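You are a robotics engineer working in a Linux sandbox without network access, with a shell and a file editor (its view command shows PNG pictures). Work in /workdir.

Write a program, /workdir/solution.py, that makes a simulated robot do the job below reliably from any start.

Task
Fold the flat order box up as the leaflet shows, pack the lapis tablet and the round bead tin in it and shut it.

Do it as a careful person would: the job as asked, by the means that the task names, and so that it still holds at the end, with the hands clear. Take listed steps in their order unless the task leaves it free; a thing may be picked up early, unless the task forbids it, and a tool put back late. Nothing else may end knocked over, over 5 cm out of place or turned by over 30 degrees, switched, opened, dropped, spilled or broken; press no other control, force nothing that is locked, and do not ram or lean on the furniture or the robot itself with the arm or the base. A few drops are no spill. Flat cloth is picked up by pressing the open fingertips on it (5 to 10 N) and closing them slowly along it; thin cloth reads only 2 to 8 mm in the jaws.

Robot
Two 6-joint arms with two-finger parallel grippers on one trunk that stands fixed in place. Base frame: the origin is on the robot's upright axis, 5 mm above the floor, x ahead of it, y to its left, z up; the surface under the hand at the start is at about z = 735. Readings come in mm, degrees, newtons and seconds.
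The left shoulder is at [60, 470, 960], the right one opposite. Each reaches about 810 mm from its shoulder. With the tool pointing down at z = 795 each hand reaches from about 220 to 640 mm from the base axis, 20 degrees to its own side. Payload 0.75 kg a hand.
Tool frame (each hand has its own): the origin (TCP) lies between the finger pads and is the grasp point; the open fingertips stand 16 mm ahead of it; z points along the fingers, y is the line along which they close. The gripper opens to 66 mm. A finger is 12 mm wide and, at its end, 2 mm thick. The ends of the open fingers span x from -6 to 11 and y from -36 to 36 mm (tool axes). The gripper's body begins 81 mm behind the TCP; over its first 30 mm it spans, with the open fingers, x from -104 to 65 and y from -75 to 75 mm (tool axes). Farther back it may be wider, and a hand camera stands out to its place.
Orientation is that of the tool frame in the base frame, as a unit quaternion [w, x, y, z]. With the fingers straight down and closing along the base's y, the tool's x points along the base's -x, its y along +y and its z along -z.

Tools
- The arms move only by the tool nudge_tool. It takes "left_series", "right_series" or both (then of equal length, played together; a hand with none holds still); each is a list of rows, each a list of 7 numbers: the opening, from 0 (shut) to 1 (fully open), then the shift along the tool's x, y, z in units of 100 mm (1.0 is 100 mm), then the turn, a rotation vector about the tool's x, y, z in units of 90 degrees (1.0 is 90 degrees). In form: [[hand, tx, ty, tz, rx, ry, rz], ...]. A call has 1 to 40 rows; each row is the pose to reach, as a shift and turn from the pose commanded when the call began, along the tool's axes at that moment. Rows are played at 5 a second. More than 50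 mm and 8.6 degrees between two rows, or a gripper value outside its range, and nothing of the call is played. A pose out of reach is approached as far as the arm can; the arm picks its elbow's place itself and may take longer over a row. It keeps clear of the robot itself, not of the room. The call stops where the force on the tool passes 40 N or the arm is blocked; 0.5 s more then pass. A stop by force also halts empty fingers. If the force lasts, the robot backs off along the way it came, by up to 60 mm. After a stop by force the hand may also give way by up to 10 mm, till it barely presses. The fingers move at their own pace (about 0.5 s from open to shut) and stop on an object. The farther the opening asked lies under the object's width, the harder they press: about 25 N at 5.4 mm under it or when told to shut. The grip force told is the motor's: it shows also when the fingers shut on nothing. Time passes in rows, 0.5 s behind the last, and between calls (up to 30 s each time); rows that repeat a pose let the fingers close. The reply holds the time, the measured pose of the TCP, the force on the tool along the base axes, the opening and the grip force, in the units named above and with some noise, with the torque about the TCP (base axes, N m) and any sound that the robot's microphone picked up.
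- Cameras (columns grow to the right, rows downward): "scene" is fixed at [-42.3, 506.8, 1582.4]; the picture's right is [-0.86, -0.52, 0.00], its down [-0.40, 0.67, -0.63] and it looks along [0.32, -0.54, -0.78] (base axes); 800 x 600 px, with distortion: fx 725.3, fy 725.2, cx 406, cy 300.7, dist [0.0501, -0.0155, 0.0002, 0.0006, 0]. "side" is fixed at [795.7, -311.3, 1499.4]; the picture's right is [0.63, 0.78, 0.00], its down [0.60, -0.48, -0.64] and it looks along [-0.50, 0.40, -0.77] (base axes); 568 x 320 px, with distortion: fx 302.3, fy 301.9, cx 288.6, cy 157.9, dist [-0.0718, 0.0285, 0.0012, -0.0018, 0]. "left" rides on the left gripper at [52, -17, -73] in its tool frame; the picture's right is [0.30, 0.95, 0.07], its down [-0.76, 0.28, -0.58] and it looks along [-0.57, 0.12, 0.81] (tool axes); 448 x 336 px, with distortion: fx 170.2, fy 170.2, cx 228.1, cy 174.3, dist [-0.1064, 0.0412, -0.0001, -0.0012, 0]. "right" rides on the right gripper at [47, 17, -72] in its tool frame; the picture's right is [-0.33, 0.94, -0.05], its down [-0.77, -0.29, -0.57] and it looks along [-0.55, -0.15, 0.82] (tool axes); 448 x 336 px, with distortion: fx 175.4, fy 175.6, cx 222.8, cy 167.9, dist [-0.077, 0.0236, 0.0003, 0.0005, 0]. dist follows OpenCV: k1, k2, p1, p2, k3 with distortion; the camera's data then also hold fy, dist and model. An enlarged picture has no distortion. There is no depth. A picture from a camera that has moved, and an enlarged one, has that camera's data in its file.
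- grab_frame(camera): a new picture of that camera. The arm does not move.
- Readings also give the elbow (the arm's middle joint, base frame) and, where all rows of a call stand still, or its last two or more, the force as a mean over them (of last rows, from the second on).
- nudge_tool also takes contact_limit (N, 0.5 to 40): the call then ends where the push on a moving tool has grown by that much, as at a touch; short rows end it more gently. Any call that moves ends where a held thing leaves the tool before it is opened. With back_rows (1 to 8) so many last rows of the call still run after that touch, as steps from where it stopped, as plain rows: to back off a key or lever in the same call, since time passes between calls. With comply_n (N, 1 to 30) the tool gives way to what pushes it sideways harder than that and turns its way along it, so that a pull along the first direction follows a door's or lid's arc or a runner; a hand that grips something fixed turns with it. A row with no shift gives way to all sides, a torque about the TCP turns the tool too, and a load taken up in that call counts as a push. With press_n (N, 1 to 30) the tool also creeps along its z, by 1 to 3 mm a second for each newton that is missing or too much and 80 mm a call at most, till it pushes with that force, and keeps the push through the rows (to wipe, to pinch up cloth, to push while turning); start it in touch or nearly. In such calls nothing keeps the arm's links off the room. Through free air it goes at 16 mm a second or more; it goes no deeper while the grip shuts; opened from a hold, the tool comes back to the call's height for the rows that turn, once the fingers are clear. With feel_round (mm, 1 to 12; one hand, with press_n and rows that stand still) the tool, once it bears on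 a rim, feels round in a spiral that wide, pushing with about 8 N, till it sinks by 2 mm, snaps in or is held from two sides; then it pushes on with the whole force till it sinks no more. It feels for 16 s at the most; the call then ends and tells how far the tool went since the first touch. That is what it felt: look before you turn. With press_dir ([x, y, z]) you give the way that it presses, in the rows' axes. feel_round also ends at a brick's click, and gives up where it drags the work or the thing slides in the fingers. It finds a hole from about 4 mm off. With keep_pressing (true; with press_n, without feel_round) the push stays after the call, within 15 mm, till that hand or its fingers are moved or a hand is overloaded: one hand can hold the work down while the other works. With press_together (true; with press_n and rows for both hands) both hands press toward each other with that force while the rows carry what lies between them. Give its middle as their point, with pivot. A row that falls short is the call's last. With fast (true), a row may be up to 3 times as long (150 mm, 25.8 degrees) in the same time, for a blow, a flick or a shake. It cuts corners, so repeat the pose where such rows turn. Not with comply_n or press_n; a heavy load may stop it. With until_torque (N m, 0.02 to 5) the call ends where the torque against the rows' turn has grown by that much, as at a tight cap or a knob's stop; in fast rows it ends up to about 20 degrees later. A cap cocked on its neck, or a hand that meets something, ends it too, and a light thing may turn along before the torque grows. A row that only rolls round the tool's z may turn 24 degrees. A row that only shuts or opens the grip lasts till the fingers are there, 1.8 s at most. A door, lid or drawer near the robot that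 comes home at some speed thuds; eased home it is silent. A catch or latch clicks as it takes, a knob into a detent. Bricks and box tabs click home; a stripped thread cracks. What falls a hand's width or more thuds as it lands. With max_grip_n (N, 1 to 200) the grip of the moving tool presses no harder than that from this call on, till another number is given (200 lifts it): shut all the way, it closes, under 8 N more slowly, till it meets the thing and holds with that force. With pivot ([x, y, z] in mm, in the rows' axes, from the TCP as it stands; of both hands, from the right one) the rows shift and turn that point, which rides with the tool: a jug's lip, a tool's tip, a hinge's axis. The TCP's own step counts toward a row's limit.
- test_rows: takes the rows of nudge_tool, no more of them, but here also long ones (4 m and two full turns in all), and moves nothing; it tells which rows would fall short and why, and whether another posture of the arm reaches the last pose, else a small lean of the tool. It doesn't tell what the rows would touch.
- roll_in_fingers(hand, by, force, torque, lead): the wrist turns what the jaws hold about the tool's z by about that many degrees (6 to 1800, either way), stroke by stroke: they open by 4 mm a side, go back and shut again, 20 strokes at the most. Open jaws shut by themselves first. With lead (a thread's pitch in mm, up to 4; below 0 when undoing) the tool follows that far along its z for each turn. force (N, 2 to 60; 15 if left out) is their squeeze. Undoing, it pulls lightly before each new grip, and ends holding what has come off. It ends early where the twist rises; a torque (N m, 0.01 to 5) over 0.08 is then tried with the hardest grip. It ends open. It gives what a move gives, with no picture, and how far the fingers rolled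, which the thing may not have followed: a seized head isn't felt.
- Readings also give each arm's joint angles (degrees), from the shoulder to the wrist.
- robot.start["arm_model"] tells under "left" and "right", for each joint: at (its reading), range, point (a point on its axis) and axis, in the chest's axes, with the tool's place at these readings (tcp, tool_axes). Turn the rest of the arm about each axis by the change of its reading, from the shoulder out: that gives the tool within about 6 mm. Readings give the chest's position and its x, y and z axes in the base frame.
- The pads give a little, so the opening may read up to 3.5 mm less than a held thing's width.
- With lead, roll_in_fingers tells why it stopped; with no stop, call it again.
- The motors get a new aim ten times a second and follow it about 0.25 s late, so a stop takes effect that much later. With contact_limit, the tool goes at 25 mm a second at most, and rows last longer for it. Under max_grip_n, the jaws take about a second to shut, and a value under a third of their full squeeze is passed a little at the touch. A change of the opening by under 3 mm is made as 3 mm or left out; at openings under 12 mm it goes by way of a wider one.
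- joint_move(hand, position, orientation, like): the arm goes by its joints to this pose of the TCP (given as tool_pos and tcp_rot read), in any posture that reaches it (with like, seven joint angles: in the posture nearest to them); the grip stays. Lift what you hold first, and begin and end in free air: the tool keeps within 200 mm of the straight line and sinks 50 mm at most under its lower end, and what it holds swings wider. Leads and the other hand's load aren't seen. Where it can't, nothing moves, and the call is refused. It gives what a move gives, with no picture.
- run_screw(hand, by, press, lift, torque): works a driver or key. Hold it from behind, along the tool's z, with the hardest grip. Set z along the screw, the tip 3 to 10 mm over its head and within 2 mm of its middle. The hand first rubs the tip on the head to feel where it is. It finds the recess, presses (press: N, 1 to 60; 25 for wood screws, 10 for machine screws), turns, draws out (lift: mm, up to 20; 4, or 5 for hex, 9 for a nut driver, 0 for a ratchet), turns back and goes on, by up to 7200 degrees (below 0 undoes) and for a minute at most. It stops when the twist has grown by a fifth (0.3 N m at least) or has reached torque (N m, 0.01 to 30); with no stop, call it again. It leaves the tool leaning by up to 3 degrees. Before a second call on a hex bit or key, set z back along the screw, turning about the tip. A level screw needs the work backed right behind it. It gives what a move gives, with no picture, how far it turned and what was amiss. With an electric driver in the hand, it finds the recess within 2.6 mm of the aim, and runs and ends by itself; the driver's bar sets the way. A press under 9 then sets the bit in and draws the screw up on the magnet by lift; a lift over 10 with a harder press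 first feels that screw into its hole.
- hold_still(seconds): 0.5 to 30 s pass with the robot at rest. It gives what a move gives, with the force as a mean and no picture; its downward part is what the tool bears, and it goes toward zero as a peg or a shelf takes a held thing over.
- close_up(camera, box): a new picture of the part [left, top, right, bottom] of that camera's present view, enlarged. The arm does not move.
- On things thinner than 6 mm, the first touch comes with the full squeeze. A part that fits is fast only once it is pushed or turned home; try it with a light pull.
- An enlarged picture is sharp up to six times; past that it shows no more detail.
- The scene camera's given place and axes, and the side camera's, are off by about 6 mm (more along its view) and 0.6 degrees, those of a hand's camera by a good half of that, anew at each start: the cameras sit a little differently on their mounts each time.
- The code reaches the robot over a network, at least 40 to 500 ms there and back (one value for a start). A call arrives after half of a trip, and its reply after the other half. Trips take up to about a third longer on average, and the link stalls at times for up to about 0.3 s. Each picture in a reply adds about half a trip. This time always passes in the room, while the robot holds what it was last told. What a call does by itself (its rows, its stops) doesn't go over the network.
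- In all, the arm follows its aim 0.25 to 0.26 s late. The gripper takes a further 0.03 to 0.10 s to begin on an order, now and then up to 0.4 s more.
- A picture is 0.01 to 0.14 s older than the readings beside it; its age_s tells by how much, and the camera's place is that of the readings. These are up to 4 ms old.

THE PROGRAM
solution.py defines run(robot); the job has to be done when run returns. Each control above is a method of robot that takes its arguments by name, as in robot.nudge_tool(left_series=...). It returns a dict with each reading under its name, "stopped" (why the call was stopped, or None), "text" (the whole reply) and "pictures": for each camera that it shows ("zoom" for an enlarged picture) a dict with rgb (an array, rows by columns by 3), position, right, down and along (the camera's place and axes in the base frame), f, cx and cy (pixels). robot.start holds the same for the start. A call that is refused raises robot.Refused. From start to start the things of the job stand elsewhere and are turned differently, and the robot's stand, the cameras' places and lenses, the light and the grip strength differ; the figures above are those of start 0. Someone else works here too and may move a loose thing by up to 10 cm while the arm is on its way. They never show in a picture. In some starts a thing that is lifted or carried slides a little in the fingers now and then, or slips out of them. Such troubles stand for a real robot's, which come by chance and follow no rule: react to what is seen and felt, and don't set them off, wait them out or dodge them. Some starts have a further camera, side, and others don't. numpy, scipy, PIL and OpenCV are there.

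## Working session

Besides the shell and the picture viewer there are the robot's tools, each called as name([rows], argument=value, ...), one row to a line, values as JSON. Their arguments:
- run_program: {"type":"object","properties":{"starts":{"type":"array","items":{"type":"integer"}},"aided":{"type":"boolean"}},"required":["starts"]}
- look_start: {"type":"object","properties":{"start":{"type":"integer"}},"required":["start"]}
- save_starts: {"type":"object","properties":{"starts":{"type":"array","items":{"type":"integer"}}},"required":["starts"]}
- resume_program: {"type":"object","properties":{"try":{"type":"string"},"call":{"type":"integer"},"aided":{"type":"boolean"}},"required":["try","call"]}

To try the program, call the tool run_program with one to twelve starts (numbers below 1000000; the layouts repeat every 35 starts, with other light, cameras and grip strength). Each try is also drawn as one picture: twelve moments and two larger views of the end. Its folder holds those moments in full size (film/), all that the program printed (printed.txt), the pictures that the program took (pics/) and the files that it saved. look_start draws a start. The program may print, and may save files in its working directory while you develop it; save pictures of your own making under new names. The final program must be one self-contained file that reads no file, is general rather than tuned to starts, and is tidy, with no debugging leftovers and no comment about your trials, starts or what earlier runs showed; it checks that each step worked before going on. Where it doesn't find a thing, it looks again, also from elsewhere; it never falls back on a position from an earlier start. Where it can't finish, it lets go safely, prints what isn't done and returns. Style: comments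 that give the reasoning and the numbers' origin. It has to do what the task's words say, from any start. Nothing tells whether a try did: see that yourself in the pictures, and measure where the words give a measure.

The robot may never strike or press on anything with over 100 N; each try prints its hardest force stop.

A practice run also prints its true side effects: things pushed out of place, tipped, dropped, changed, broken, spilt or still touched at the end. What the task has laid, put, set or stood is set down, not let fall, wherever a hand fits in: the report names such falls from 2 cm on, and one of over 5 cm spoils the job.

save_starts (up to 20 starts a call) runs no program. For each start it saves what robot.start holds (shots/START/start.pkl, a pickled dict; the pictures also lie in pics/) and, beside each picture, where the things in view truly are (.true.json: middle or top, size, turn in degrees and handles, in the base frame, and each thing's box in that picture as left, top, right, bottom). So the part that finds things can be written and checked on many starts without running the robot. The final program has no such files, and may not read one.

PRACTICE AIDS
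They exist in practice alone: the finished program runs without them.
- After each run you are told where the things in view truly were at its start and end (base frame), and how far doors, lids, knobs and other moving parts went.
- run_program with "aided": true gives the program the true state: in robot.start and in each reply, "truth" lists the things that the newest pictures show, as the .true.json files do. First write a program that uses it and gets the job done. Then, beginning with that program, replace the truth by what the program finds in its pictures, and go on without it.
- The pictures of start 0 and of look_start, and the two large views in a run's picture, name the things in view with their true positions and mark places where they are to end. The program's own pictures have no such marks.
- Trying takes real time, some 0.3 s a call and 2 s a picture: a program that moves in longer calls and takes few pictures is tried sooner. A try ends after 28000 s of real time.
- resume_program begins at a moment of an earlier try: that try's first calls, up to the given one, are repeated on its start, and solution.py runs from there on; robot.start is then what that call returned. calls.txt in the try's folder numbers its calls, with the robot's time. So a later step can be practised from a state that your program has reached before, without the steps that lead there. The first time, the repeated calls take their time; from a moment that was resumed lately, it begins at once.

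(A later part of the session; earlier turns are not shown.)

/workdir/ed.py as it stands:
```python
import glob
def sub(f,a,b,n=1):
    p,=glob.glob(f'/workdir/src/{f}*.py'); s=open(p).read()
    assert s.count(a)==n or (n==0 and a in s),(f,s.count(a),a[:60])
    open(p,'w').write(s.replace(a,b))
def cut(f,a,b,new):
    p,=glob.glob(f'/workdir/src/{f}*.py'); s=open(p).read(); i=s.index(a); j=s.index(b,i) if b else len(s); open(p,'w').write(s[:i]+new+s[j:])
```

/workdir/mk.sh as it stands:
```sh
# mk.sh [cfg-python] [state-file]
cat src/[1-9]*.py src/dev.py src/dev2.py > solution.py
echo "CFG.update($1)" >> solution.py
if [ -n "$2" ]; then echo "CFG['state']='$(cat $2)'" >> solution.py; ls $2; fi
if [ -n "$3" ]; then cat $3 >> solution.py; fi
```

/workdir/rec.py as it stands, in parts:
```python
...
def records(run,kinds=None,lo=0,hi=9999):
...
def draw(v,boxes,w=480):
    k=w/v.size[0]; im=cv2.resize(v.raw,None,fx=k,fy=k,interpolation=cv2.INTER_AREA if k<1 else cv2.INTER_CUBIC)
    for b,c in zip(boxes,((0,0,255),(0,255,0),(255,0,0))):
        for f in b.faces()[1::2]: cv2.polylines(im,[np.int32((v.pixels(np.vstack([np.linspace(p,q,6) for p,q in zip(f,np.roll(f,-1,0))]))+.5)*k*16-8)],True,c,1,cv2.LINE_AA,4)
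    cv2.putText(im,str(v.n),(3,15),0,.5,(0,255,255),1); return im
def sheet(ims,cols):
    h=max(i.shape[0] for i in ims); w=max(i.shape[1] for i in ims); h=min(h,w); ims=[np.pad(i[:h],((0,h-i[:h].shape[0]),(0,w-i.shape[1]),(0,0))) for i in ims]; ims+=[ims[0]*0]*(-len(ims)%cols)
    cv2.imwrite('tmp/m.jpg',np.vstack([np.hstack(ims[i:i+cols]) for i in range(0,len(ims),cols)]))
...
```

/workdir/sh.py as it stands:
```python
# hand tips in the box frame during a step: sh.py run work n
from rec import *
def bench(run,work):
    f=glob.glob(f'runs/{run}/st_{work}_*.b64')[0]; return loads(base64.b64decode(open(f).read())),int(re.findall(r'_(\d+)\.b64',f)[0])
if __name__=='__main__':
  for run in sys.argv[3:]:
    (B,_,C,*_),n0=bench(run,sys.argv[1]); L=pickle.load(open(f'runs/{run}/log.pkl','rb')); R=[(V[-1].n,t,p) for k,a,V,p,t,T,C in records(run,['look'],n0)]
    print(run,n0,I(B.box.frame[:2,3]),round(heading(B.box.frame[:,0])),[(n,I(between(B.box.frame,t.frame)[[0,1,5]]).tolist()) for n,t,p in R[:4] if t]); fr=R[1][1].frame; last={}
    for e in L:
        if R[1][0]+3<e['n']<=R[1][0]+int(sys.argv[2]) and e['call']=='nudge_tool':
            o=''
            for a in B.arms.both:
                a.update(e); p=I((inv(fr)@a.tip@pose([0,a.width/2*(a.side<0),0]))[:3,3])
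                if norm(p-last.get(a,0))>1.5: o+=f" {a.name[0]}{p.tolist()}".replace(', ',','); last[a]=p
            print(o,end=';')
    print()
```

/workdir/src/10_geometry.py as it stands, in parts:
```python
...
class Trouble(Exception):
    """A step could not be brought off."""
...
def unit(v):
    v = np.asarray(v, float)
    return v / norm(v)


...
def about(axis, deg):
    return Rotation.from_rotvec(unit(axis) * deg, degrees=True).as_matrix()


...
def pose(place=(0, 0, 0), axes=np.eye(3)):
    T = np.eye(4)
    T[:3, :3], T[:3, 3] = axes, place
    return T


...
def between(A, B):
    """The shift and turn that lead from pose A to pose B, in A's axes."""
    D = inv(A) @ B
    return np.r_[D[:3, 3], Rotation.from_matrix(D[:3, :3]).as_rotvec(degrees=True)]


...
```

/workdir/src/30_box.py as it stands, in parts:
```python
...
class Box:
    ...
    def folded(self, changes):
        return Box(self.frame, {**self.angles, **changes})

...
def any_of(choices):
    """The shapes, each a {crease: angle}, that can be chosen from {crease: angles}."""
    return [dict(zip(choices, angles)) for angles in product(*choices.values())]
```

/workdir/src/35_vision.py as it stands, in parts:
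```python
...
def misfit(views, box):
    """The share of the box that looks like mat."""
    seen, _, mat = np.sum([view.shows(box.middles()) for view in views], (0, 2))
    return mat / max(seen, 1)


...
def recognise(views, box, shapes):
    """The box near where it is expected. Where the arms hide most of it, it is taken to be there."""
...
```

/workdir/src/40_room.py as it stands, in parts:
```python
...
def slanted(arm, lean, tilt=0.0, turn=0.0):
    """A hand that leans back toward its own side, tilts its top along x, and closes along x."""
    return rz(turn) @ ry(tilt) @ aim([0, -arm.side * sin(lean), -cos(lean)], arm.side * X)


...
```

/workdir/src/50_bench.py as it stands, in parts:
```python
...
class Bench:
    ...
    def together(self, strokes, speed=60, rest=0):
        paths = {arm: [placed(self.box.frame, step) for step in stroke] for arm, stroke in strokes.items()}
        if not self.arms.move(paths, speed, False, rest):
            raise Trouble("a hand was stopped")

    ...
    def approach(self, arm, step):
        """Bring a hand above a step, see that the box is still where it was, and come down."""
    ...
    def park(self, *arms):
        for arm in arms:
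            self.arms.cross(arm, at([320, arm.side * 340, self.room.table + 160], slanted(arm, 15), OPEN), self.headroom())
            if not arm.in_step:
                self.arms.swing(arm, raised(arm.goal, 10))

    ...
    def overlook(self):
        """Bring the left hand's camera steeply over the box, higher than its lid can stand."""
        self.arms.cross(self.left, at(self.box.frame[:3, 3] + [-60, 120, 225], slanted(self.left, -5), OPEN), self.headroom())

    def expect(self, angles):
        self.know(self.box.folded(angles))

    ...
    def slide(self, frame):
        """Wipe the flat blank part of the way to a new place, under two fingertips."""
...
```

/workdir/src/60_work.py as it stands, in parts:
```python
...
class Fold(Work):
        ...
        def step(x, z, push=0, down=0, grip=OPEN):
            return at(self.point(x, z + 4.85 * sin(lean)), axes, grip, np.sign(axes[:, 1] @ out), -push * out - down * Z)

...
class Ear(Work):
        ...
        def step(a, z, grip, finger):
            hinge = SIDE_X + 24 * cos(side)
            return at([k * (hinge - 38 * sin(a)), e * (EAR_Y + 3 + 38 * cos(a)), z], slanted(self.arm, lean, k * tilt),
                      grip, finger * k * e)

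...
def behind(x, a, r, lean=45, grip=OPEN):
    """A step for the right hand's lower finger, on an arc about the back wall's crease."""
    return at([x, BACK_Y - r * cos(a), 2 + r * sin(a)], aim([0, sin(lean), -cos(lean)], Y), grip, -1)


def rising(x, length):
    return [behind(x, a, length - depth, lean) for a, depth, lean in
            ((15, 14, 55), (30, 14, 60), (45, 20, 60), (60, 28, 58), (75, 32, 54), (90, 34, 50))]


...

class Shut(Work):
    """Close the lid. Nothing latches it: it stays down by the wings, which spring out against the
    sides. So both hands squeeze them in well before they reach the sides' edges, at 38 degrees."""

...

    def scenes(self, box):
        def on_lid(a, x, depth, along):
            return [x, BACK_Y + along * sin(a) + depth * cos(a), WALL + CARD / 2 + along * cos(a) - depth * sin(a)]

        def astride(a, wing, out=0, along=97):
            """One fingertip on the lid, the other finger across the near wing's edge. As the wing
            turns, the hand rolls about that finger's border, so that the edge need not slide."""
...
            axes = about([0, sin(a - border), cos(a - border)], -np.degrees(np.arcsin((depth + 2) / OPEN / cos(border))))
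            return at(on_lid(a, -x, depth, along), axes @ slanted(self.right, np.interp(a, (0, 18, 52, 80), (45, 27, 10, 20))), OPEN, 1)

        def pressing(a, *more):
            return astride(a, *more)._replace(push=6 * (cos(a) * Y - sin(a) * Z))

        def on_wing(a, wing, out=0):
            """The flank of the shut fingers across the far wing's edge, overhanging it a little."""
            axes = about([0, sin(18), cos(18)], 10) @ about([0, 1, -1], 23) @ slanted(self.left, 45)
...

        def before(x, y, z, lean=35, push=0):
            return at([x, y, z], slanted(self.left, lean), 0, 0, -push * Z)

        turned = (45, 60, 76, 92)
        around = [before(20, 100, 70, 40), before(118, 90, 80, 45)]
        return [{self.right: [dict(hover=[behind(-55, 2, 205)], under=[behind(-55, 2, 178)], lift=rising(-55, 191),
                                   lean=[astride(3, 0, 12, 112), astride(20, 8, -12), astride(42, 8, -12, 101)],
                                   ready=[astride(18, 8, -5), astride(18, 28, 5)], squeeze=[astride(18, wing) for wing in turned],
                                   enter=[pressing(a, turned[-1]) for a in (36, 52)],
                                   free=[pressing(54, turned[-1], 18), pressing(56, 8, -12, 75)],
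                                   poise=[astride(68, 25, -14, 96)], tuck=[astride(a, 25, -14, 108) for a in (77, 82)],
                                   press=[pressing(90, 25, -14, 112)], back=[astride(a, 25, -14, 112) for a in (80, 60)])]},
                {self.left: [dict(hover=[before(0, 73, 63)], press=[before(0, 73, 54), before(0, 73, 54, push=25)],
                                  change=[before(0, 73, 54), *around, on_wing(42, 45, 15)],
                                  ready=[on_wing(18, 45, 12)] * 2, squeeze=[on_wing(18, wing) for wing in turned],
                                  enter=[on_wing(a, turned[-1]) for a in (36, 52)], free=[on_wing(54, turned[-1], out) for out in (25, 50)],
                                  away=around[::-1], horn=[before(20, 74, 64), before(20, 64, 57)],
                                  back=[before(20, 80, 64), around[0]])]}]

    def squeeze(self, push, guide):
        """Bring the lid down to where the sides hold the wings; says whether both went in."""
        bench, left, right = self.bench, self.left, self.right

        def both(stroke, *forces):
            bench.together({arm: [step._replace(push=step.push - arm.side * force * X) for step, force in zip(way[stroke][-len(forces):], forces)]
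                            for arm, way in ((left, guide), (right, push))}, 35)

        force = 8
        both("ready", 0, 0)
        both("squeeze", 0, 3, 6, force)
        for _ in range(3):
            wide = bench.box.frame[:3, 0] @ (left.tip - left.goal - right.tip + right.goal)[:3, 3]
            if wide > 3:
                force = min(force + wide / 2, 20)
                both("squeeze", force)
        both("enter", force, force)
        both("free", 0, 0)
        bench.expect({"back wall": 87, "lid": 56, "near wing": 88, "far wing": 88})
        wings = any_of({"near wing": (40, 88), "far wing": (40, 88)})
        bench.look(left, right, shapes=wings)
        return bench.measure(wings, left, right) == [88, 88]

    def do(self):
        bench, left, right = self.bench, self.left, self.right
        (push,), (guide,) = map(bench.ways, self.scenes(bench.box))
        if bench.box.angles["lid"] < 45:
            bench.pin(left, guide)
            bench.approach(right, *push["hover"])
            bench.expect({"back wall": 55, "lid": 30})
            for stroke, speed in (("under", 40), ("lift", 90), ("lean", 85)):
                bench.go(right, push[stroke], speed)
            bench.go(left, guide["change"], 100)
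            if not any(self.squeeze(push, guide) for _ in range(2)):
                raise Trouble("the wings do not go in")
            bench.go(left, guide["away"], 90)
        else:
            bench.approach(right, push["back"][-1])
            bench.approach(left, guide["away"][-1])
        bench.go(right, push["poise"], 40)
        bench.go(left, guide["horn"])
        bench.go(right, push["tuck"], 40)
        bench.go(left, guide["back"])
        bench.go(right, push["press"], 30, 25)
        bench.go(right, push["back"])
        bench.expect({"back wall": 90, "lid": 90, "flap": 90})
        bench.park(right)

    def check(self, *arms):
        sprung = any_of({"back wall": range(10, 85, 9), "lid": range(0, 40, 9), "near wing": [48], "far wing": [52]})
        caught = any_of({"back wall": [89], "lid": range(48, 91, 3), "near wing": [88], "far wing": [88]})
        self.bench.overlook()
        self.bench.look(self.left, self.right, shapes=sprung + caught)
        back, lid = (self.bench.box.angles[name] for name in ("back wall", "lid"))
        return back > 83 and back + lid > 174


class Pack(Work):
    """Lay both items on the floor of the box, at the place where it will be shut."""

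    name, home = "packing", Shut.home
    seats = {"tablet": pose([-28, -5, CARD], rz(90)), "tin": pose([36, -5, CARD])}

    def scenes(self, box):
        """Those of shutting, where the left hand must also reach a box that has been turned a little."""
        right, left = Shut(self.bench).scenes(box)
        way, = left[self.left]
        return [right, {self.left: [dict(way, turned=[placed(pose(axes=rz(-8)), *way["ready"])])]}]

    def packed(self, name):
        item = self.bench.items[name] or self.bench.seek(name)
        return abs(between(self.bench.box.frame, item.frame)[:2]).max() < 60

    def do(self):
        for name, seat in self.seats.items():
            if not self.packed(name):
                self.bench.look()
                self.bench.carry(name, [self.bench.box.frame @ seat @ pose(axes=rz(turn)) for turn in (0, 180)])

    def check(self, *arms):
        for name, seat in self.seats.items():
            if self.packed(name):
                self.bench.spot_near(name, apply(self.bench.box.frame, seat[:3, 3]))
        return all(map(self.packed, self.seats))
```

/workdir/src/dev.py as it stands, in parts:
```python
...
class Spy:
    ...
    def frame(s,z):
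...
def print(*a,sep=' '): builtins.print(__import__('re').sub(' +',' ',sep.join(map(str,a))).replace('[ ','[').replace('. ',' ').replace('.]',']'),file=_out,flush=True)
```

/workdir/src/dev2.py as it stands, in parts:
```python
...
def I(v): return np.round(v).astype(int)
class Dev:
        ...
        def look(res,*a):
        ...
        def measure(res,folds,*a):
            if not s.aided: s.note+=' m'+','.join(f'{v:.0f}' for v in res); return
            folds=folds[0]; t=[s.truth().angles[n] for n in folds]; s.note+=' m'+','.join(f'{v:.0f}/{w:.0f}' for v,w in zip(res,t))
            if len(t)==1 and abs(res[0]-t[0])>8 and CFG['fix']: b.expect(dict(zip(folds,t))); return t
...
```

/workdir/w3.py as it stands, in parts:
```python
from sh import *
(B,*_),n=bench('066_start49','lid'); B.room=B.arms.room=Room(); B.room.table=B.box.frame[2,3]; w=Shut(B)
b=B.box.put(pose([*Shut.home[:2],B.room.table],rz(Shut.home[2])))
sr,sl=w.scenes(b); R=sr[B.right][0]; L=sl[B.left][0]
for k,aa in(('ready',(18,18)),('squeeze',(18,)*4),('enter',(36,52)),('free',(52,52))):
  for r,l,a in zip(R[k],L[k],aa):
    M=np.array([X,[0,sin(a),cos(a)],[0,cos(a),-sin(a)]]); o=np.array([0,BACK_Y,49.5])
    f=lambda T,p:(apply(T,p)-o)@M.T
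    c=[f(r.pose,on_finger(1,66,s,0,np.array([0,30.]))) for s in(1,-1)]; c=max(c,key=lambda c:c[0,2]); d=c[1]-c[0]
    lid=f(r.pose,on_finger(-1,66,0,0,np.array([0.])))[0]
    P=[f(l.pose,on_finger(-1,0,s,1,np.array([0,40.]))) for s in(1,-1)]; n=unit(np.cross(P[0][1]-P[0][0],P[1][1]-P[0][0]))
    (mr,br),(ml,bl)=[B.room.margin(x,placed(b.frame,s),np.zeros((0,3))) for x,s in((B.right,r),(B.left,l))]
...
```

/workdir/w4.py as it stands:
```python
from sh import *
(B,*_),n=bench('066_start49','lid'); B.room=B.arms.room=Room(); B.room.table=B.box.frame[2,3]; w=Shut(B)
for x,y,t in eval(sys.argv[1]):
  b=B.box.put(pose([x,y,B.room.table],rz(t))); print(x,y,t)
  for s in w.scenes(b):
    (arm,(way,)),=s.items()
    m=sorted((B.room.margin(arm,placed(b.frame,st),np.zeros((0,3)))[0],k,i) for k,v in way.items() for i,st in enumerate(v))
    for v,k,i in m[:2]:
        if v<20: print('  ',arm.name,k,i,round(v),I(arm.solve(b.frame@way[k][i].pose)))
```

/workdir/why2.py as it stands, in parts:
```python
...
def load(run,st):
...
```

```bash
cd /workdir && sed -n '/^def likeness/,/^def find_item/p' src/35_vision.py | head -120; cat t9.py; cat rec.py
```

```text
def likeness(views, boxes, near):
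    """For each box, the mm² of this grid where it would hide card, less twice those of mat. Wood
    and floor beyond the mat look like card, and so may the mat's glare in a flat view."""
    scores, points = np.zeros(len(boxes)), near.at(boxes[0].frame[2, 3])
    for view in views:
        _, card, mat = np.float32(view.shows(points))
        sight = view.pose[:3, 3] - points
        card *= (lookup(view.room.to_edge, TABLE.index(points)) > 3) & (sight[..., 2] > sin(25) * norm(sight, axis=-1))
        scores += [(card - 2 * mat)[near.paint(view.shadows(box))].sum() for box in boxes]
    return scores * near.cell ** 2


def fit_shape(views, box, shapes):
    """The box in the best of these shapes. A panel should hide card and no mat, and have flutes
    at its edge; where neither tells, the angle nearest to the expected one wins."""
    boxes, corners = [box.folded(shape) for shape in shapes], box.moving(shapes)
    border = 20 + np.ptp(corners[:, 2])
    # Scaled so that a strip of 1 mm along an edge, flutes of 0.01 and 10 degrees weigh the same.
    width = max(np.ptp(PANELS[name].outline @ PANELS[name].out[1::-1]) for name in shapes[0])
    scores = likeness(views, boxes, Grid(corners.min(0) - border, corners.max(0) + border, 1.5)) / (2 * width)
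    for (i, variant), name in product(enumerate(boxes), shapes[0]):
        scores[i] -= abs(variant.angles[name] - box.angles[name]) / 10
        if name.endswith(("side", "ear", "wing")):
            scores[i] += sum(100 * max(0, fluting(view, variant.places()[name], name) - .04) for view in views)
    return boxes[scores.argmax()]


def recognise(views, box, shapes):
    """The box near where it is expected. Where the arms hide most of it, it is taken to be there."""
    for _ in range(1 + bool(shapes)):
        shaped = fit_shape(views, box, shapes) if shapes else box
        fitted, doubt = fit_box(views, shaped)
        if doubt > 3:
            return shaped
        box = box.put(fitted.frame)
    return fitted


# The two things to pack: length, width, height and corner radius. Sizes differ by up to 8 %.
ITEMS = {"tablet": np.array([76.5, 48.5, 17, 8]), "tin": np.array([53, 53, 18, 26.5])}
Item = namedtuple("Item", "name frame size")        # frame: middle of its underside, x along its length


def alike(item):
    """The frames from which an item looks the same."""
    return [item.frame @ pose(axes=rz(turn)) for turn in range(0, 360, 30 if item.name == "tin" else 180)]


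def beyond(size, points):
    """How far points, told in its frame, lie outside an item's outline."""
    out = abs(points) - size[:2] / 2 + size[3]
    return norm(np.maximum(out, 0), axis=-1) + np.minimum(out.max(-1), 0) - size[3]


def bare(view, points, box, border):
    """Which of these level points are in sight, and which of them show the mat, its wooden border
    or the box. The tin's lid can take on the hue of card, but then it is paler or much darker."""
    def covered(faces):
        return lookup(cv2.dilate(paint(view.size, map(view.pixels, faces)), None, iterations=2), pixels) > 0

    pixels, level = view.pixels(points), points[0, 0, 2]
    seen, wood, mat = view.shows(points)
    seen &= ~covered(np.maximum(face, [-np.inf, -np.inf, level]) for face in box.faces() if face[:, 2].max() > level)
    rgb = view.colours(pixels)
    card = seen & covered(box.faces()) & (warmth(rgb) > .05)
    if card.any():
        card &= (rgb[0] > .55 * np.median(rgb[0][card])) & (warmth(rgb) > .6 * np.median(warmth(rgb)[card]))
    return seen, seen & (mat | wood & border | card)


def find_item(views, name, area, box, border, needed):
from rec import *
S=any_of({"back wall": range(10, 85, 9), "lid": range(0, 40, 9), "near wing": [48], "far wing": [52]})+any_of({"back wall": [89], "lid": range(48, 91, 3), "near wing": [88], "far wing": [88]})
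for run in sys.argv[1:]:
  print(run,end=': ')
  for k,a,V,p,t,T,C in list(r for r in records(run,['look'],600) if r[1] and 'lid' in (r[1][0] if isinstance(r[1][0],dict) else r[1][0][0]) and r[4])[:3]:
      V=V[:4]; p=p.folded(S[-1]).put(t.frame@pose([6,-6,0],rz(5))); t0=time.time(); b=recognise(V,p,S); print(V[-1].n,I([t.angles[n] for n in S[0]][:2]),I([b.angles[n] for n in S[0]][:2]),I(between(t.frame,b.frame)[[0,1,5]]),round(misfit(V,b),3),end='; ')
  print(round(time.time()-t0,1))
# offline access to the look records of a run
import glob,pickle,sys,os
os.chdir('/workdir')
exec(''.join(open(f).read() for f in sorted(glob.glob('src/[1-9]*.py')))+open('src/dev.py').read().split('import builtins')[0]+open('src/dev2.py').read())
def records(run,kinds=None,lo=0,hi=9999):
    d=sorted(glob.glob('runs/'+run+'*'))[-1] if not os.path.isdir('runs/'+run) else 'runs/'+run
    R,total=pickle.load(open(d+'/rec.pkl','rb')); pics=sorted(glob.glob(d+'/pics/*.png'),key=lambda p:int(os.path.basename(p).split('_')[0]))[-total:]
    f=glob.glob(d+'/*.b64'); room=loads(base64.b64decode(open(f[0]).read()))[0].room if f else Room()
    for b in R:
        kind,args,views,prior,truth,T,seen,C=loads(b)
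        if (kinds and kind not in kinds) or not views or not lo<=views[-1].n<=hi: continue
        for v in views: v.room=room; v.file=pics[v.k-1]; v.raw=cv2.imread(v.file); v.rgb=cv2.GaussianBlur(v.raw[...,::-1].astype(np.float32),(0,0),.7)+8; assert (v.size==v.raw.shape[1::-1]).all()
        yield kind,args,views,prior,truth,T,C
def draw(v,boxes,w=480):
    k=w/v.size[0]; im=cv2.resize(v.raw,None,fx=k,fy=k,interpolation=cv2.INTER_AREA if k<1 else cv2.INTER_CUBIC)
    for b,c in zip(boxes,((0,0,255),(0,255,0),(255,0,0))):
        for f in b.faces()[1::2]: cv2.polylines(im,[np.int32((v.pixels(np.vstack([np.linspace(p,q,6) for p,q in zip(f,np.roll(f,-1,0))]))+.5)*k*16-8)],True,c,1,cv2.LINE_AA,4)
    cv2.putText(im,str(v.n),(3,15),0,.5,(0,255,255),1); return im
def sheet(ims,cols):
    h=max(i.shape[0] for i in ims); w=max(i.shape[1] for i in ims); h=min(h,w); ims=[np.pad(i[:h],((0,h-i[:h].shape[0]),(0,w-i.shape[1]),(0,0))) for i in ims]; ims+=[ims[0]*0]*(-len(ims)%cols)
    cv2.imwrite('tmp/m.jpg',np.vstack([np.hstack(ims[i:i+cols]) for i in range(0,len(ims),cols)]))
if __name__=='__main__':
    a=sys.argv; sheet([draw(v,[t or p] if len(a)>6 else [],int(a[5])) for k,_,V,p,t,*_ in records(a[1],None,int(a[2]),int(a[3])) for v in V],int(a[4]))
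```

```bash
cd /workdir && export OMP_NUM_THREADS=1 OPENBLAS_NUM_THREADS=1 && python3 - <<'E'
from rec import *
ims=[]
for run,lo,hi in(('069',775,782),('069',830,840),('068',875,890)):
    for k,a,V,p,t,T,C in records(run,['look'],lo,hi): ims+=[draw(v,[],400) for v in V[:3]]; print(run,len(V),[v.camera.name if hasattr(v.camera,'name') else '' for v in V])
sheet(ims,3)
E
```

```text
069 4 ['left', 'right', 'scene', 'side']
069 4 ['left', 'right', 'scene', 'side']
068 4 ['left', 'right', 'scene', 'side']
```

View /workdir/tmp/m.jpg

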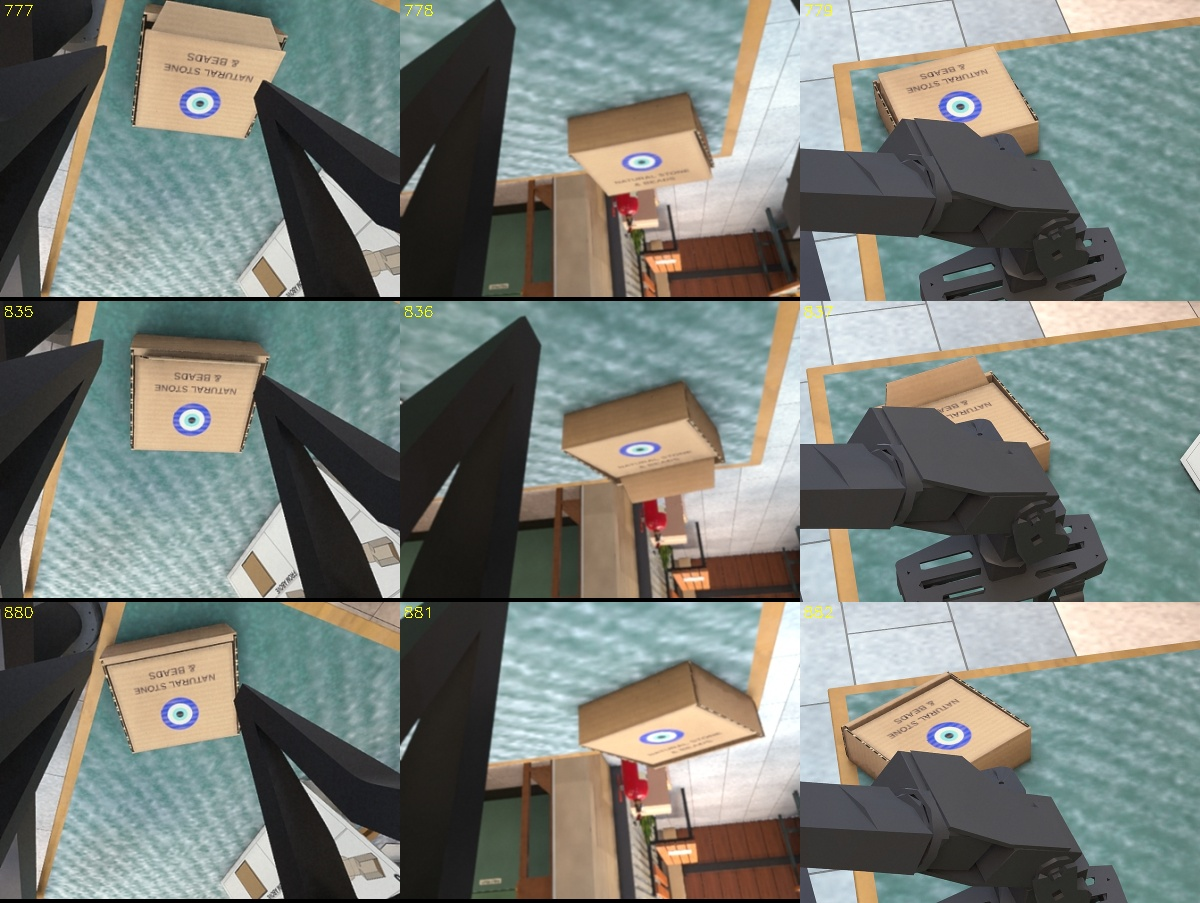

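```bash
cd /workdir && export OMP_NUM_THREADS=1 OPENBLAS_NUM_THREADS=1 && python3 - <<'E'
from ed import *
cut('60','class Shut(Work):','class Pack(Work):','''class Shut(Work):
    """Close the lid. Nothing latches it: it stays down by the wings, which spring out against the
    sides. So both hands squeeze them in well before they reach the sides' edges, at 38 degrees.
    They bear on the wings' edges; on their slanted faces they would only push the lid away."""

    name, home = "lid", (375, 90, 16)

    def scenes(self, box):
        def on_lid(a, x, depth, along):
            return [x, BACK_Y + along * sin(a) + depth * cos(a), WALL + CARD / 2 + along * cos(a) - depth * sin(a)]

        def astride(a, wing, out=0, along=97, push=0):
            """One fingertip on the lid, the other finger across the near wing's edge. As the wing
            turns, the hand rolls about that finger's border, so that the edge need not slide."""
            x, depth = WING_X + 40 * cos(wing) + 3 + out, 45 * sin(wing)
            border = 22 + a / 5     # its slope against the lid
            roll = about([0, sin(a - border), cos(a - border)], -np.degrees(np.arcsin((depth + 2) / OPEN / cos(border))))
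            lean = np.interp(a, (0, 18, 52, 80), (45, 27, 10, 20))
            return at(on_lid(a, -x, depth, along), roll @ slanted(self.right, lean), OPEN, 1, push * (cos(a) * Y - sin(a) * Z))

        def on_wing(a, wing, out=0):
            """The flank of the shut fingers across the far wing's edge, overhanging it by 10 degrees."""
            axes = about([0, sin(18), cos(18)], 10) @ about([0, 1, -1], 23) @ slanted(self.left, 45)
            return at(on_lid(a, WING_X + 40 * cos(wing) + 5 + out, 40 * sin(wing) - 10 + a / 10, 80), axes, 0)

        def before(x, y, z, lean=35, push=0):
            return at([x, y, z], slanted(self.left, lean), 0, 0, -push * Z)

        turned = (45, 60, 76, 92)
        around = [before(20, 100, 70, 40), before(118, 90, 80, 45)]
        # A finger that slides up the lid while it presses shoves the box, so it eases off for that.
        return [{self.right: [dict(hover=[behind(-55, 2, 205)], under=[behind(-55, 2, 178)], lift=rising(-55, 191),
                                   lean=[astride(3, 0, 12, 112), astride(20, 8, -12), astride(42, 8, -12, 101)],
                                   ready=[astride(18, 8, -5), astride(18, 28, 5)], squeeze=[astride(18, wing) for wing in turned],
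                                   enter=[astride(a, turned[-1], push=6) for a in (36, 52)],
                                   free=[astride(54, turned[-1], 18, push=6), astride(53, 25, -12, 82)],
                                   ease=[astride(54, 25, -14, 126)], poise=[astride(63, 25, -14, 126, 4)],
                                   tuck=[astride(a, 25, -14, 125, 6) for a in (72, 80)],
                                   press=[astride(90, 25, -14, 125, 6)], back=[astride(a, 25, -14, 125) for a in (80, 60)])]},
                {self.left: [dict(hover=[before(0, 73, 63)], press=[before(0, 73, 54), before(0, 73, 54, push=25)],
                                  change=[before(0, 73, 54), *around, on_wing(42, 45, 15)],
                                  ready=[on_wing(18, 45, 12)] * 2, squeeze=[on_wing(18, wing) for wing in turned],
                                  enter=[on_wing(a, turned[-1]) for a in (36, 52)],
                                  free=[on_wing(54, turned[-1], out) for out in (25, 50)],
                                  away=around[::-1], horn=[before(20, 74, 64), before(20, 64, 57)],
                                  back=[before(20, 80, 64), around[0]])]}]

    def squeeze(self, push, guide, force):
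        """Bring the lid down to where the sides hold the wings; says whether both went in."""
        bench, left, right = self.bench, self.left, self.right
        for stroke, shares in (("ready", (0, 0)), ("squeeze", (0, .4, .75, 1)), ("enter", (1, 1)), ("free", (0, 0))):
            bench.together({arm: [step._replace(push=step.push - arm.side * share * force * X) for step, share in zip(way[stroke], shares)]
                            for arm, way in ((left, guide), (right, push))}, 35)
        bench.expect({"back wall": 88, "lid": 57, "near wing": 88, "far wing": 88})
        bench.look(left, right, shapes=any_of({"lid": (45, 51, 57), "near wing": (40, 88), "far wing": (40, 88)}))
        return bench.measure(any_of({"near wing": (40, 88), "far wing": (40, 88)}), left, right) == [88, 88]

    def bear_down(self, stroke):
        """The wings' friction holds the soft arm back: push on until the fingertip has arrived."""
        right, last = self.right, stroke[-1]
        self.bench.go(right, stroke, 35)
        for _ in range(4):
            short = unit(right.push) @ (right.goal - right.tip)[:3, 3]
            if short < 2:
                break
            last = last._replace(push=last.push + min(short / 2, 4) * unit(last.push))
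            self.bench.go(right, [last])

    def do(self):
        bench, left, right = self.bench, self.left, self.right
        (push,), (guide,) = map(bench.ways, self.scenes(bench.box))
        if bench.box.angles["flap"] < 70:
            raise Trouble("the flap has gone outside the front wall")
        if bench.box.angles["lid"] < 45:
            bench.pin(left, guide)
            bench.approach(right, *push["hover"])
            bench.expect({"back wall": 55, "lid": 30})
            for stroke, speed in (("under", 40), ("lift", 90), ("lean", 85)):
                bench.go(right, push[stroke], speed)
            bench.go(left, guide["change"], 100)
            if not any(self.squeeze(push, guide, force) for force in (8, 13)):
                raise Trouble("the wings do not go in")
            bench.go(right, push["ease"])
            bench.go(left, guide["away"], 90)
        else:
            bench.approach(right, *push["ease"])
            bench.approach(left, guide["away"][-1])
        if bench.box.angles["lid"] < 62:
            self.bear_down(push["poise"])
            bench.expect({"lid": 66})
            bench.look(left, right)
        bench.go(left, guide["horn"])
        self.bear_down(push["tuck"])
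        bench.go(left, guide["back"])
        self.bear_down(push["press"])
        bench.go(right, push["press"], rest=25)
        bench.go(right, push["back"])
        bench.expect({"back wall": 90, "lid": 90, "flap": 88})
        bench.park(right)

    def check(self, *arms):
        sprung = any_of({"back wall": range(10, 85, 9), "lid": range(0, 40, 9), "near wing": [50], "far wing": [52], "flap": [88]})
        caught = {"back wall": [89], "near wing": [88], "far wing": [88]}
        self.bench.overlook()
        self.bench.look(self.left, self.right, shapes=sprung + any_of({**caught, "lid": range(48, 91, 3), "flap": [88]})
                        + any_of({**caught, "lid": (84, 90), "flap": range(-70, 70, 25)}))
        back, lid, flap = (self.bench.box.angles[name] for name in ("back wall", "lid", "flap"))
        return back > 83 and back + lid > 174 and flap > 70


''')
E
cat > t9.py <<'E'
from rec import *
c={"back wall": [89], "near wing": [88], "far wing": [88]}
S=any_of({"back wall": range(10, 85, 9), "lid": range(0, 40, 9), "flap":[88],"near wing": [50], "far wing": [52]})+any_of({**c, "lid": range(48, 91, 3), "flap": [88]})+any_of({**c, "lid": (84, 90), "flap": range(-70, 70, 25)})
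for run in sys.argv[1:]:
  print(run,end=': ')
  for k,a,V,p,t,T,C in list(r for r in records(run,['look'],600) if r[1] and 'lid' in (r[1][0] if isinstance(r[1][0],dict) else r[1][0][0]) and r[4] and len(r[1][0])>20)[:3]:
      V=V[:4]; p=p.folded({'back wall':90,'lid':90,'flap':88,'near wing':88,'far wing':88}).put(t.frame@pose([4,-4,0],rz(3))); t0=time.time(); b=recognise(V,p,S); print(V[-1].n,I([t.angles[n] for n in S[0]][:3]),I([b.angles[n] for n in S[0]][:3]),I(between(t.frame,b.frame)[[0,1,5]]),round(misfit(V,b),3),end='; ')
  print()
E
python3 t9.py 067 068 069; python3 w4.py "[(398,120,14),(375,90,2),(375,90,8),(375,90,16),(375,75,4),(375,75,22)]"
```

```text
067: 783 [48 29 86] [55 20 87] [0 1 0] 0.009; 896 [90 93 87] [89 88 88] [0 1 0] 0.015; 
068: 779 [47 29 87] [50 26 88] [0 0 1] 0.006; 791 [47 29 87] [53 21 88] [0 1 1] 0.014; 883 [88 93 87] [89 89 88] [0 0 0] 0.009; 
069: 780 [89 84 55] [88 84 88] [0 1 0] 0.008; 787 [89 84 55] [86 85 88] [0 4 0] 0.008; 838 [ 88  96 -70] [ 87  92 -20] [0 0 0] 0.001; 
398 120 14
   right ease 0 -28 [ 68  68  12  -4  86 -16]
   right back 1 -18 [ 68  67  17  -5  80 -16]
375 90 2
   right ease 0 7 [70 59 29 -8 80 -1]
   right enter 1 8 [ 74  61  32 -24  81  38]
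   left free 1 20 [-23  55  60 -54  74  84]
375 90 8
   right press 0 15 [ 73  51  63 -20  42  -1]
   right enter 1 20 [ 73  55  44 -24  73  34]
375 90 16
   right press 0 18 [ 71  47  70 -15  36 -12]
375 75 4
   right press 0 14 [ 73  50  65 -23  42   5]
375 75 22
   left change 0 13 [-42  18 126 -77  15  98]
   left press 0 13 [-42  18 126 -77  15  98]
```

```bash
cd /workdir && export OMP_NUM_THREADS=1 OPENBLAS_NUM_THREADS=1 && python3 - <<'E'
from ed import *
sub('60','''            lean = np.interp(a, (0, 18, 52, 80), (45, 27, 10, 20))
            return at(on_lid(a, -x, depth, along), roll @ slanted(self.right, lean), OPEN, 1, push * (cos(a) * Y - sin(a) * Z))''','''            axes = roll @ slanted(self.right, max(45 - a, 25 - wing / 6))
            return at(on_lid(a, -x, depth, along), axes, OPEN, 1, push * (cos(a) * Y - sin(a) * Z))''')
sub('60','(375, 90, 16)','(378, 82, 16)')
E
python3 w3.py | cut -d'L' -f1 | tail -5; python3 w4.py "[(398,120,14),(378,82,2),(378,82,8),(378,82,16),(378,82,22),(378,100,8)]"; bash mk.sh "fix=0,replan=1,film=['lid'],begin=735,finger=-1,focus=(0,50,50),size=260,cam='side'" runs/066_start1/st_lid_705.b64
```

```text
squeeze 18 R [-75 100  47] hook 8 lid [-38  74  -2] 
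enter 36 R [-75 100  47] hook 1 lid [-40  71  -2] 
enter 52 R [-75 100  46] hook 19 lid [-43  67  -2] 
free 52 R [-93  99  49] hook 22 lid [-61  67   0] 
free 52 R [-103   86   22] hook 16 lid [-43  69  -1] 
398 120 14
   right enter 0 -26 [66 68 13 -9 89 16]
   right enter 1 -7 [ 71  67  22 -22  81  22]
378 82 2
   right enter 1 13 [ 73  59  38 -24  79  38]
   right free 0 15 [ 75  57  41 -26  78  41]
   left free 1 17 [-23  56  58 -54  74  83]
378 82 8
   right press 0 18 [ 72  49  67 -21  39   0]
378 82 16
378 82 22
   left change 0 15 [-40  18 127 -77  16 100]
   left press 0 15 [-40  18 127 -77  16 100]
378 100 8
   right enter 1 11 [ 73  60  36 -24  77  32]
   right free 0 15 [ 75  57  41 -26  76  36]
runs/066_start1/st_lid_705.b64
```

resume_program(try="066_start1", call=705, aided=true)

```text
start 1: the program ran to its end; ended at 1077 s after 85 calls; force stops 0; side effects: none; picture: runs/071_start1/film.png
truly, at the start (base frame, mm): flat order box middle [481.0, -258.0, 739.0], turned 162.0 degrees; lapis tablet middle [558.0, -57.0, 746.0], turned -32.0 degrees; flat order box inside top [480.0, -260.0, 740.0], turned 162.0 degrees; round bead tin middle [342.0, 140.0, 746.0], turned 107.0 degrees; flat order box right side middle [380.0, -226.0, 739.0], turned to -0.0 degrees (shut 90.0, open 0.0); flat order box right front ear middle [412.0, -128.0, 739.0], turned to -0.0 degrees (shut 90.0, open 0.0); flat order box right back ear middle [350.0, -321.0, 739.0], turned to 0.0 degrees (shut 90.0, open 0.0); flat order box front wall middle [512.0, -162.0, 739.0], turned to -0.0 degrees (shut 90.0, open 0.0); flat order box back wall middle [450.0, -354.0, 739.0], turned to -0.0 degrees (shut 90.0, open 0.0); flat order box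 wall top middle [520.0, -136.0, 739.0], turned to -0.0 degrees (shut 90.0, open 0.0); flat order box inner wall middle [528.0, -111.0, 739.0], turned to 0.0 degrees (shut 90.0, open 0.0); flat order box right lid wing middle [329.0, -419.0, 739.0], turned to 0.0 degrees (shut 90.0, open 0.0); flat order box left side middle [581.0, -291.0, 739.0], turned to -0.0 degrees (shut 90.0, open 0.0); flat order box lid middle [421.0, -445.0, 739.0], turned to 0.0 degrees (shut 90.0, open 0.0); flat order box left front ear middle [613.0, -193.0, 739.0], turned to -0.0 degrees (shut 90.0, open 0.0); flat order box left back ear middle [551.0, -386.0, 739.0], turned to 0.0 degrees (shut 90.0, open 0.0)
truly, at the end (base frame, mm): flat order box middle [389.0, 111.0, 739.0], turned -171.0 degrees; lapis tablet middle [361.0, 104.0, 749.0], turned -82.0 degrees; flat order box inside top [389.0, 109.0, 740.0], turned -171.0 degrees; round bead tin middle [426.0, 112.0, 749.0], turned 117.0 degrees; flat order box wall top middle [378.0, 184.0, 788.0], turned to 80.1 degrees (shut 90.0, open 0.0); flat order box front wall middle [377.0, 187.0, 763.0], turned to 89.5 degrees (shut 90.0, open 0.0); flat order box inner wall middle [378.0, 180.0, 764.0], turned to 98.9 degrees (shut 90.0, open 0.0); flat order box lid flap middle [379.0, 177.0, 764.0], turned to 89.8 degrees (shut 90.0, open 0.0); flat order box left front ear middle [430.0, 192.0, 763.0], turned to 89.6 degrees (shut 90.0, open 0.0); flat order box lid middle [390.0, 107.0, 785.0], turned to 90.6 degrees (shut 90.0, open 0.0); flat order box right lid wing middle [313.0, 97.0, 767.0], turned to 87.7 degrees (shut 90.0, open 0.0); flat order box right side middle [308.0, 98.0, 763.0], turned to 89.4 degrees (shut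 90.0, open 0.0); flat order box left lid wing middle [466.0, 121.0, 767.0], turned to 87.7 degrees (shut 90.0, open 0.0); flat order box left side middle [470.0, 123.0, 763.0], turned to 89.3 degrees (shut 90.0, open 0.0); flat order box right back ear middle [346.0, 33.0, 763.0], turned to 95.7 degrees (shut 90.0, open 0.0); flat order box back wall middle [401.0, 36.0, 763.0], turned to 90.7 degrees (shut 90.0, open 0.0)
truly, parts that move: flat order box right side turns from 90 (shut) to 0 (open) degrees: -0 at the start, -0 to 89.4 on the way, 89.4 at the end; flat order box right front ear turns from 90 (shut) to 0 (open) degrees: -0 at the start, -0 to 89.9 on the way, 89.7 at the end; flat order box right back ear turns from 90 (shut) to 0 (open) degrees: 0 at the start, 0 to 95.7 on the way, 95.7 at the end; flat order box front wall turns from 90 (shut) to 0 (open) degrees: -0 at the start, -0 to 89.5 on the way, 89.5 at the end; flat order box back wall turns from 90 (shut) to 0 (open) degrees: -0 at the start, -0 to 90.7 on the way, 90.7 at the end; flat order box wall top turns from 90 (shut) to 0 (open) degrees: -0 at the start, -0 to 80.1 on the way, 80.1 at the end; flat order box inner wall turns from 90 (shut) to 0 (open) degrees: 0 at the start, 0 to 98.9 on the way, 98.9 at the end; flat order box right lid wing turns from 90 (shut) to 0 (open) degrees: 0 at the start, 0 to 98.5 on the way, 87.7 at the end
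```

```bash
cd /workdir && cat runs/071*/out.txt | cut -c1-170 | head -40
```

```text
 742 Rs89 Ls89 Rf90 Lf90 Rb94 Lb93 F90 T80 I99 Bk91 Lid54 Rw86 Lw86 Fl85 [-1 -1 -1] |r[-41 12 118] e[0 -1 2] w66 F[-4 -12 0]
 745 [-1 -1 -1] |l[22 100 70] e[3 -1 1] w0 F[6 -1 -4]
 748 Lid62 [0 1 -1] |r[-42 21 103] e[0 1 2] w66 F[-1 -7 2]
 755 Fl96 [-1 -2 0] |l[22 66 55] e[1 0 -1] w0 F[-5 3 2]
 758 Lid79 Fl118 [-1 -2 -1] |r[-42 31 72] e[0 0 3] w66 F[-2 -3 9]
 761 [-1 -2 -1] |r[-42 32 72] e[0 1 2] w66 F[-1 1 8]
 764 [-1 -2 -1] |r[-42 32 72] e[0 1 2] w66 F[2 2 6]
 767 [-1 -2 -1] |r[-42 31 72] e[-1 0 2] w66 F[-2 -8 5]
 770 [-1 -2 -1] |r[-42 31 72] e[-1 0 2] w66 F[4 5 8]
 773 Lid81 Fl95 [-1 0 0] |l[23 100 70] e[1 -1 1] w0 F[5 -2 -4]
 776 Lid90 Fl90 [-1 0 0] |r[-44 31 51] e[-2 0 0] w66 F[-1 2 6]
 779 [-1 0 0] |r[-44 32 53] e[-3 1 2] w66 F[-4 -12 1]
 782 [-1 0 0] |r[-43 19 106] e[-3 0 1] w66 F[0 -1 -3]
788 Lid: m88/86,88/86 e3
end 1077 s cpu 6
```

```bash
cd /workdir; python3 - <<'E'
from ed import *
sub('60','if short < 2:','if short < 3.5:')
E
for f in runs/06[2-6]*/out.txt; do echo -n "$(echo $f | cut -d/ -f2): "; grep -E "^[0-9]+ F(:| )" $f | grep -o " T[0-9]* I[0-9]*" | tr '\n' ' '; echo -n "; "; done; echo; python3 - <<'E'
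import pickle,glob
for run in ('051','052'):
    d=sorted(glob.glob('/workdir/runs/'+run+'*'))[-1]; L=pickle.load(open(d+'/log.pkl','rb')); last=None
    for e in L:
        for t in e.get('truth',[]) or []:
            if t['name'].endswith('wall top') and (last is None or abs(t['now']-last)>1) and t['now']>60: print(run,e['n'],t['now'],end='; '); last=t['now']
        if 'click' in e.get('text',''): print('CLICK',e['n'],e['right_wrist_force'],end='; ')
E
cat o.sh
```

```text
062_start0: ; 062_start1: ; 062_start13:  T40 I59  T80 I100 ; 062_start17:  T80 I99 ; 062_start2: ; 062_start8: ; 063_start0: ; 064_start0: ; 065_start0: ; 065_start1: ; 065_start11: ; 065_start14: ; 065_start17: ; 065_start2: ; 065_start5: ; 065_start8: ; 066_start1: ; 066_start11: ; 066_start19: ; 066_start3: ; 066_start43: ; 066_start49: ; 066_start5: ; 
051 0 77.1; 051 3 79.7; CLICK 3 [1.0, 1.6, 26.4]; 051 5 80.8; 051 6 84.2; 051 7 87.3; 052 0 88.2; 052 4 86.9; # o.sh run [width] : compact outs
for d in $(ls -d runs/$1*); do echo "== $d"; grep -v '^ [0-9]' $d/out.txt | grep -v 'held thing left' | sed -E 's/the force on the tool passed its limit at//; s/\(the readings.*//; s/ (tab|tin)\[-?[0-4] -?[0-4]\](-?[0-3])?//g; s/ cal\[[^]]*\]z-?[0-9]//g; s/True[0-4f]*( |$)//g; s/( ![^ ]*)(\1)+/\1/g; s/; the commanded.*//' | cut -c1-${2:-200} | tr '\n' '|'; echo; done
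```

```bash
cd /workdir && grep -h -o " T[0-9]* I[0-9]*" runs/06[2-6]*/out.txt | tr '\n' ' '; echo; tail -25 runs/051*/solution.py | cut -c1-220; cat runs/051*/printed.txt | cut -c1-160 | head -12; cat runs/052*/printed.txt | grep -o " T[0-9]* I[0-9]*" | tr '\n' ' '
```

```text
 T40 I59  T80 I100  T80 I99  T74 I13  T97 I44  T80 I84  T52 I45  T79 I74  T74 I107  T80 I101  T75 I14  T97 I50  T87 I76  T52 I37  T86 I58  T83 I82  T52 I50  T77 I76  T71 I103  T80 I100  T64 I23  T96 I39  T45 I107  T48 I53  T44 I49  T68 I80  T72 I108  T80 I100  T71 I18  T98 I39  T35 I119  T43 I61  T67 I82  T81 I99  T75 I13  T97 I43  T90 I72  T53 I36  T88 I62  T85 I79  T53 I48  T80 I69  T76 I93  T73 I107  T51 I63  T49 I60  T68 I83  T80 I100  T78 I13  T97 I43  T73 I99  T52 I49  T80 I78  T72 I108  T77 I104  T80 I100  T74 I13  T97 I45  T76 I94  T52 I46  T81 I74  T72 I108  T79 I102  T76 I13  T98 I43  T71 I102  T52 I54  T78 I82  T72 I108  T80 I100  T76 I13  T98 I43  T75 I95  T54 I50  T80 I76  T72 I108  T80 I100  T70 I13  T98 I44  T75 I96  T52 I48  T80 I75  T76 I105  T79 I102  T88 I91  T71 I15  T98 I42  T78 I91  T53 I47  T81 I73  T70 I109  T80 I100  T66 I16  T98 I46  T75 I96  T53 I51  T44 I81  T53 I51  T44 I81  T53 I51  T78 I76  T72 I108  T80 I100 
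                if k>25: C.add(v,None,cov)
            v=View(pic,arm); b=Box(C.lies[-1]); k,cov=fit_camera(v,lambda reach:box_outline(v,b,reach),(24,16,8,4,2))
            if k>80: C.add(v,b.frame,cov); C.solve() if coarse else 0
        for arm in A.both: A.move({arm:Step(pose([0,0,max(0,1000-arm.tip[2,3])])@arm.tip,66)})
        for p,a in(((380,330,980),(10,0,0)),((330,200,1000),(0,15,60)),((330,350,900),(30,-15,20))):
            for arm in A.both: sight(arm,pose(np.array(p)*[1,arm.side,1],axes(arm,*a)),1)
        B=C.lies[-1]
        for arm in A.both:
            e=arm.side
            for p,a in(((-80,110,60),(10,0,0)),((90,110,60),(25,0,0)),((0,30,80),(40,0,0)),((-60,100,100),(25,30,0)),((60,100,90),(20,-35,0))):
                T=B@pose(np.array(p)*[1,e,1],axes(arm,*a))
                if arm.slack(arm.solve(T))>3: sight(arm,T,0)
            A.swing(arm,pose([330,e*350,900],axes(arm,20,0,0)))
        B=C.solve(); r.grab_frame(camera='side'); print('cal',abs(C.misses).max(1))
        return [(a.offset,a.flex,a.mount) for a in A.both],B,r.frame(0)
def run(robot):
    j=Dev(robot)
    try: steps(j,j.L,j.R)
    except Exception: print(*[l for l in traceback.format_exc().split('\n') if '^^' not in l][-8:],sep='\n')
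    finally: j.r.save(); pickle.dump(j.r.joints,open('joints.pkl','wb'))
def steps(j,L,R):
    L.grip=7; R.grip=0; R.free=L.free=False
    L.sent=L.q-L.lag(L.q,0*L.way); R.push=-50*Z; R.sent=R.q-R.lag(R.q,0*R.way)+SAG*R.torque(R.q,R.push)
    for f,rest in((50,30),(60,5),(70,5),(70,30),(78,5),(0,3)):
        if not j.A.move({R:Step(R.goal,0,-f*Z)},30,free=False,rest=rest): break
```

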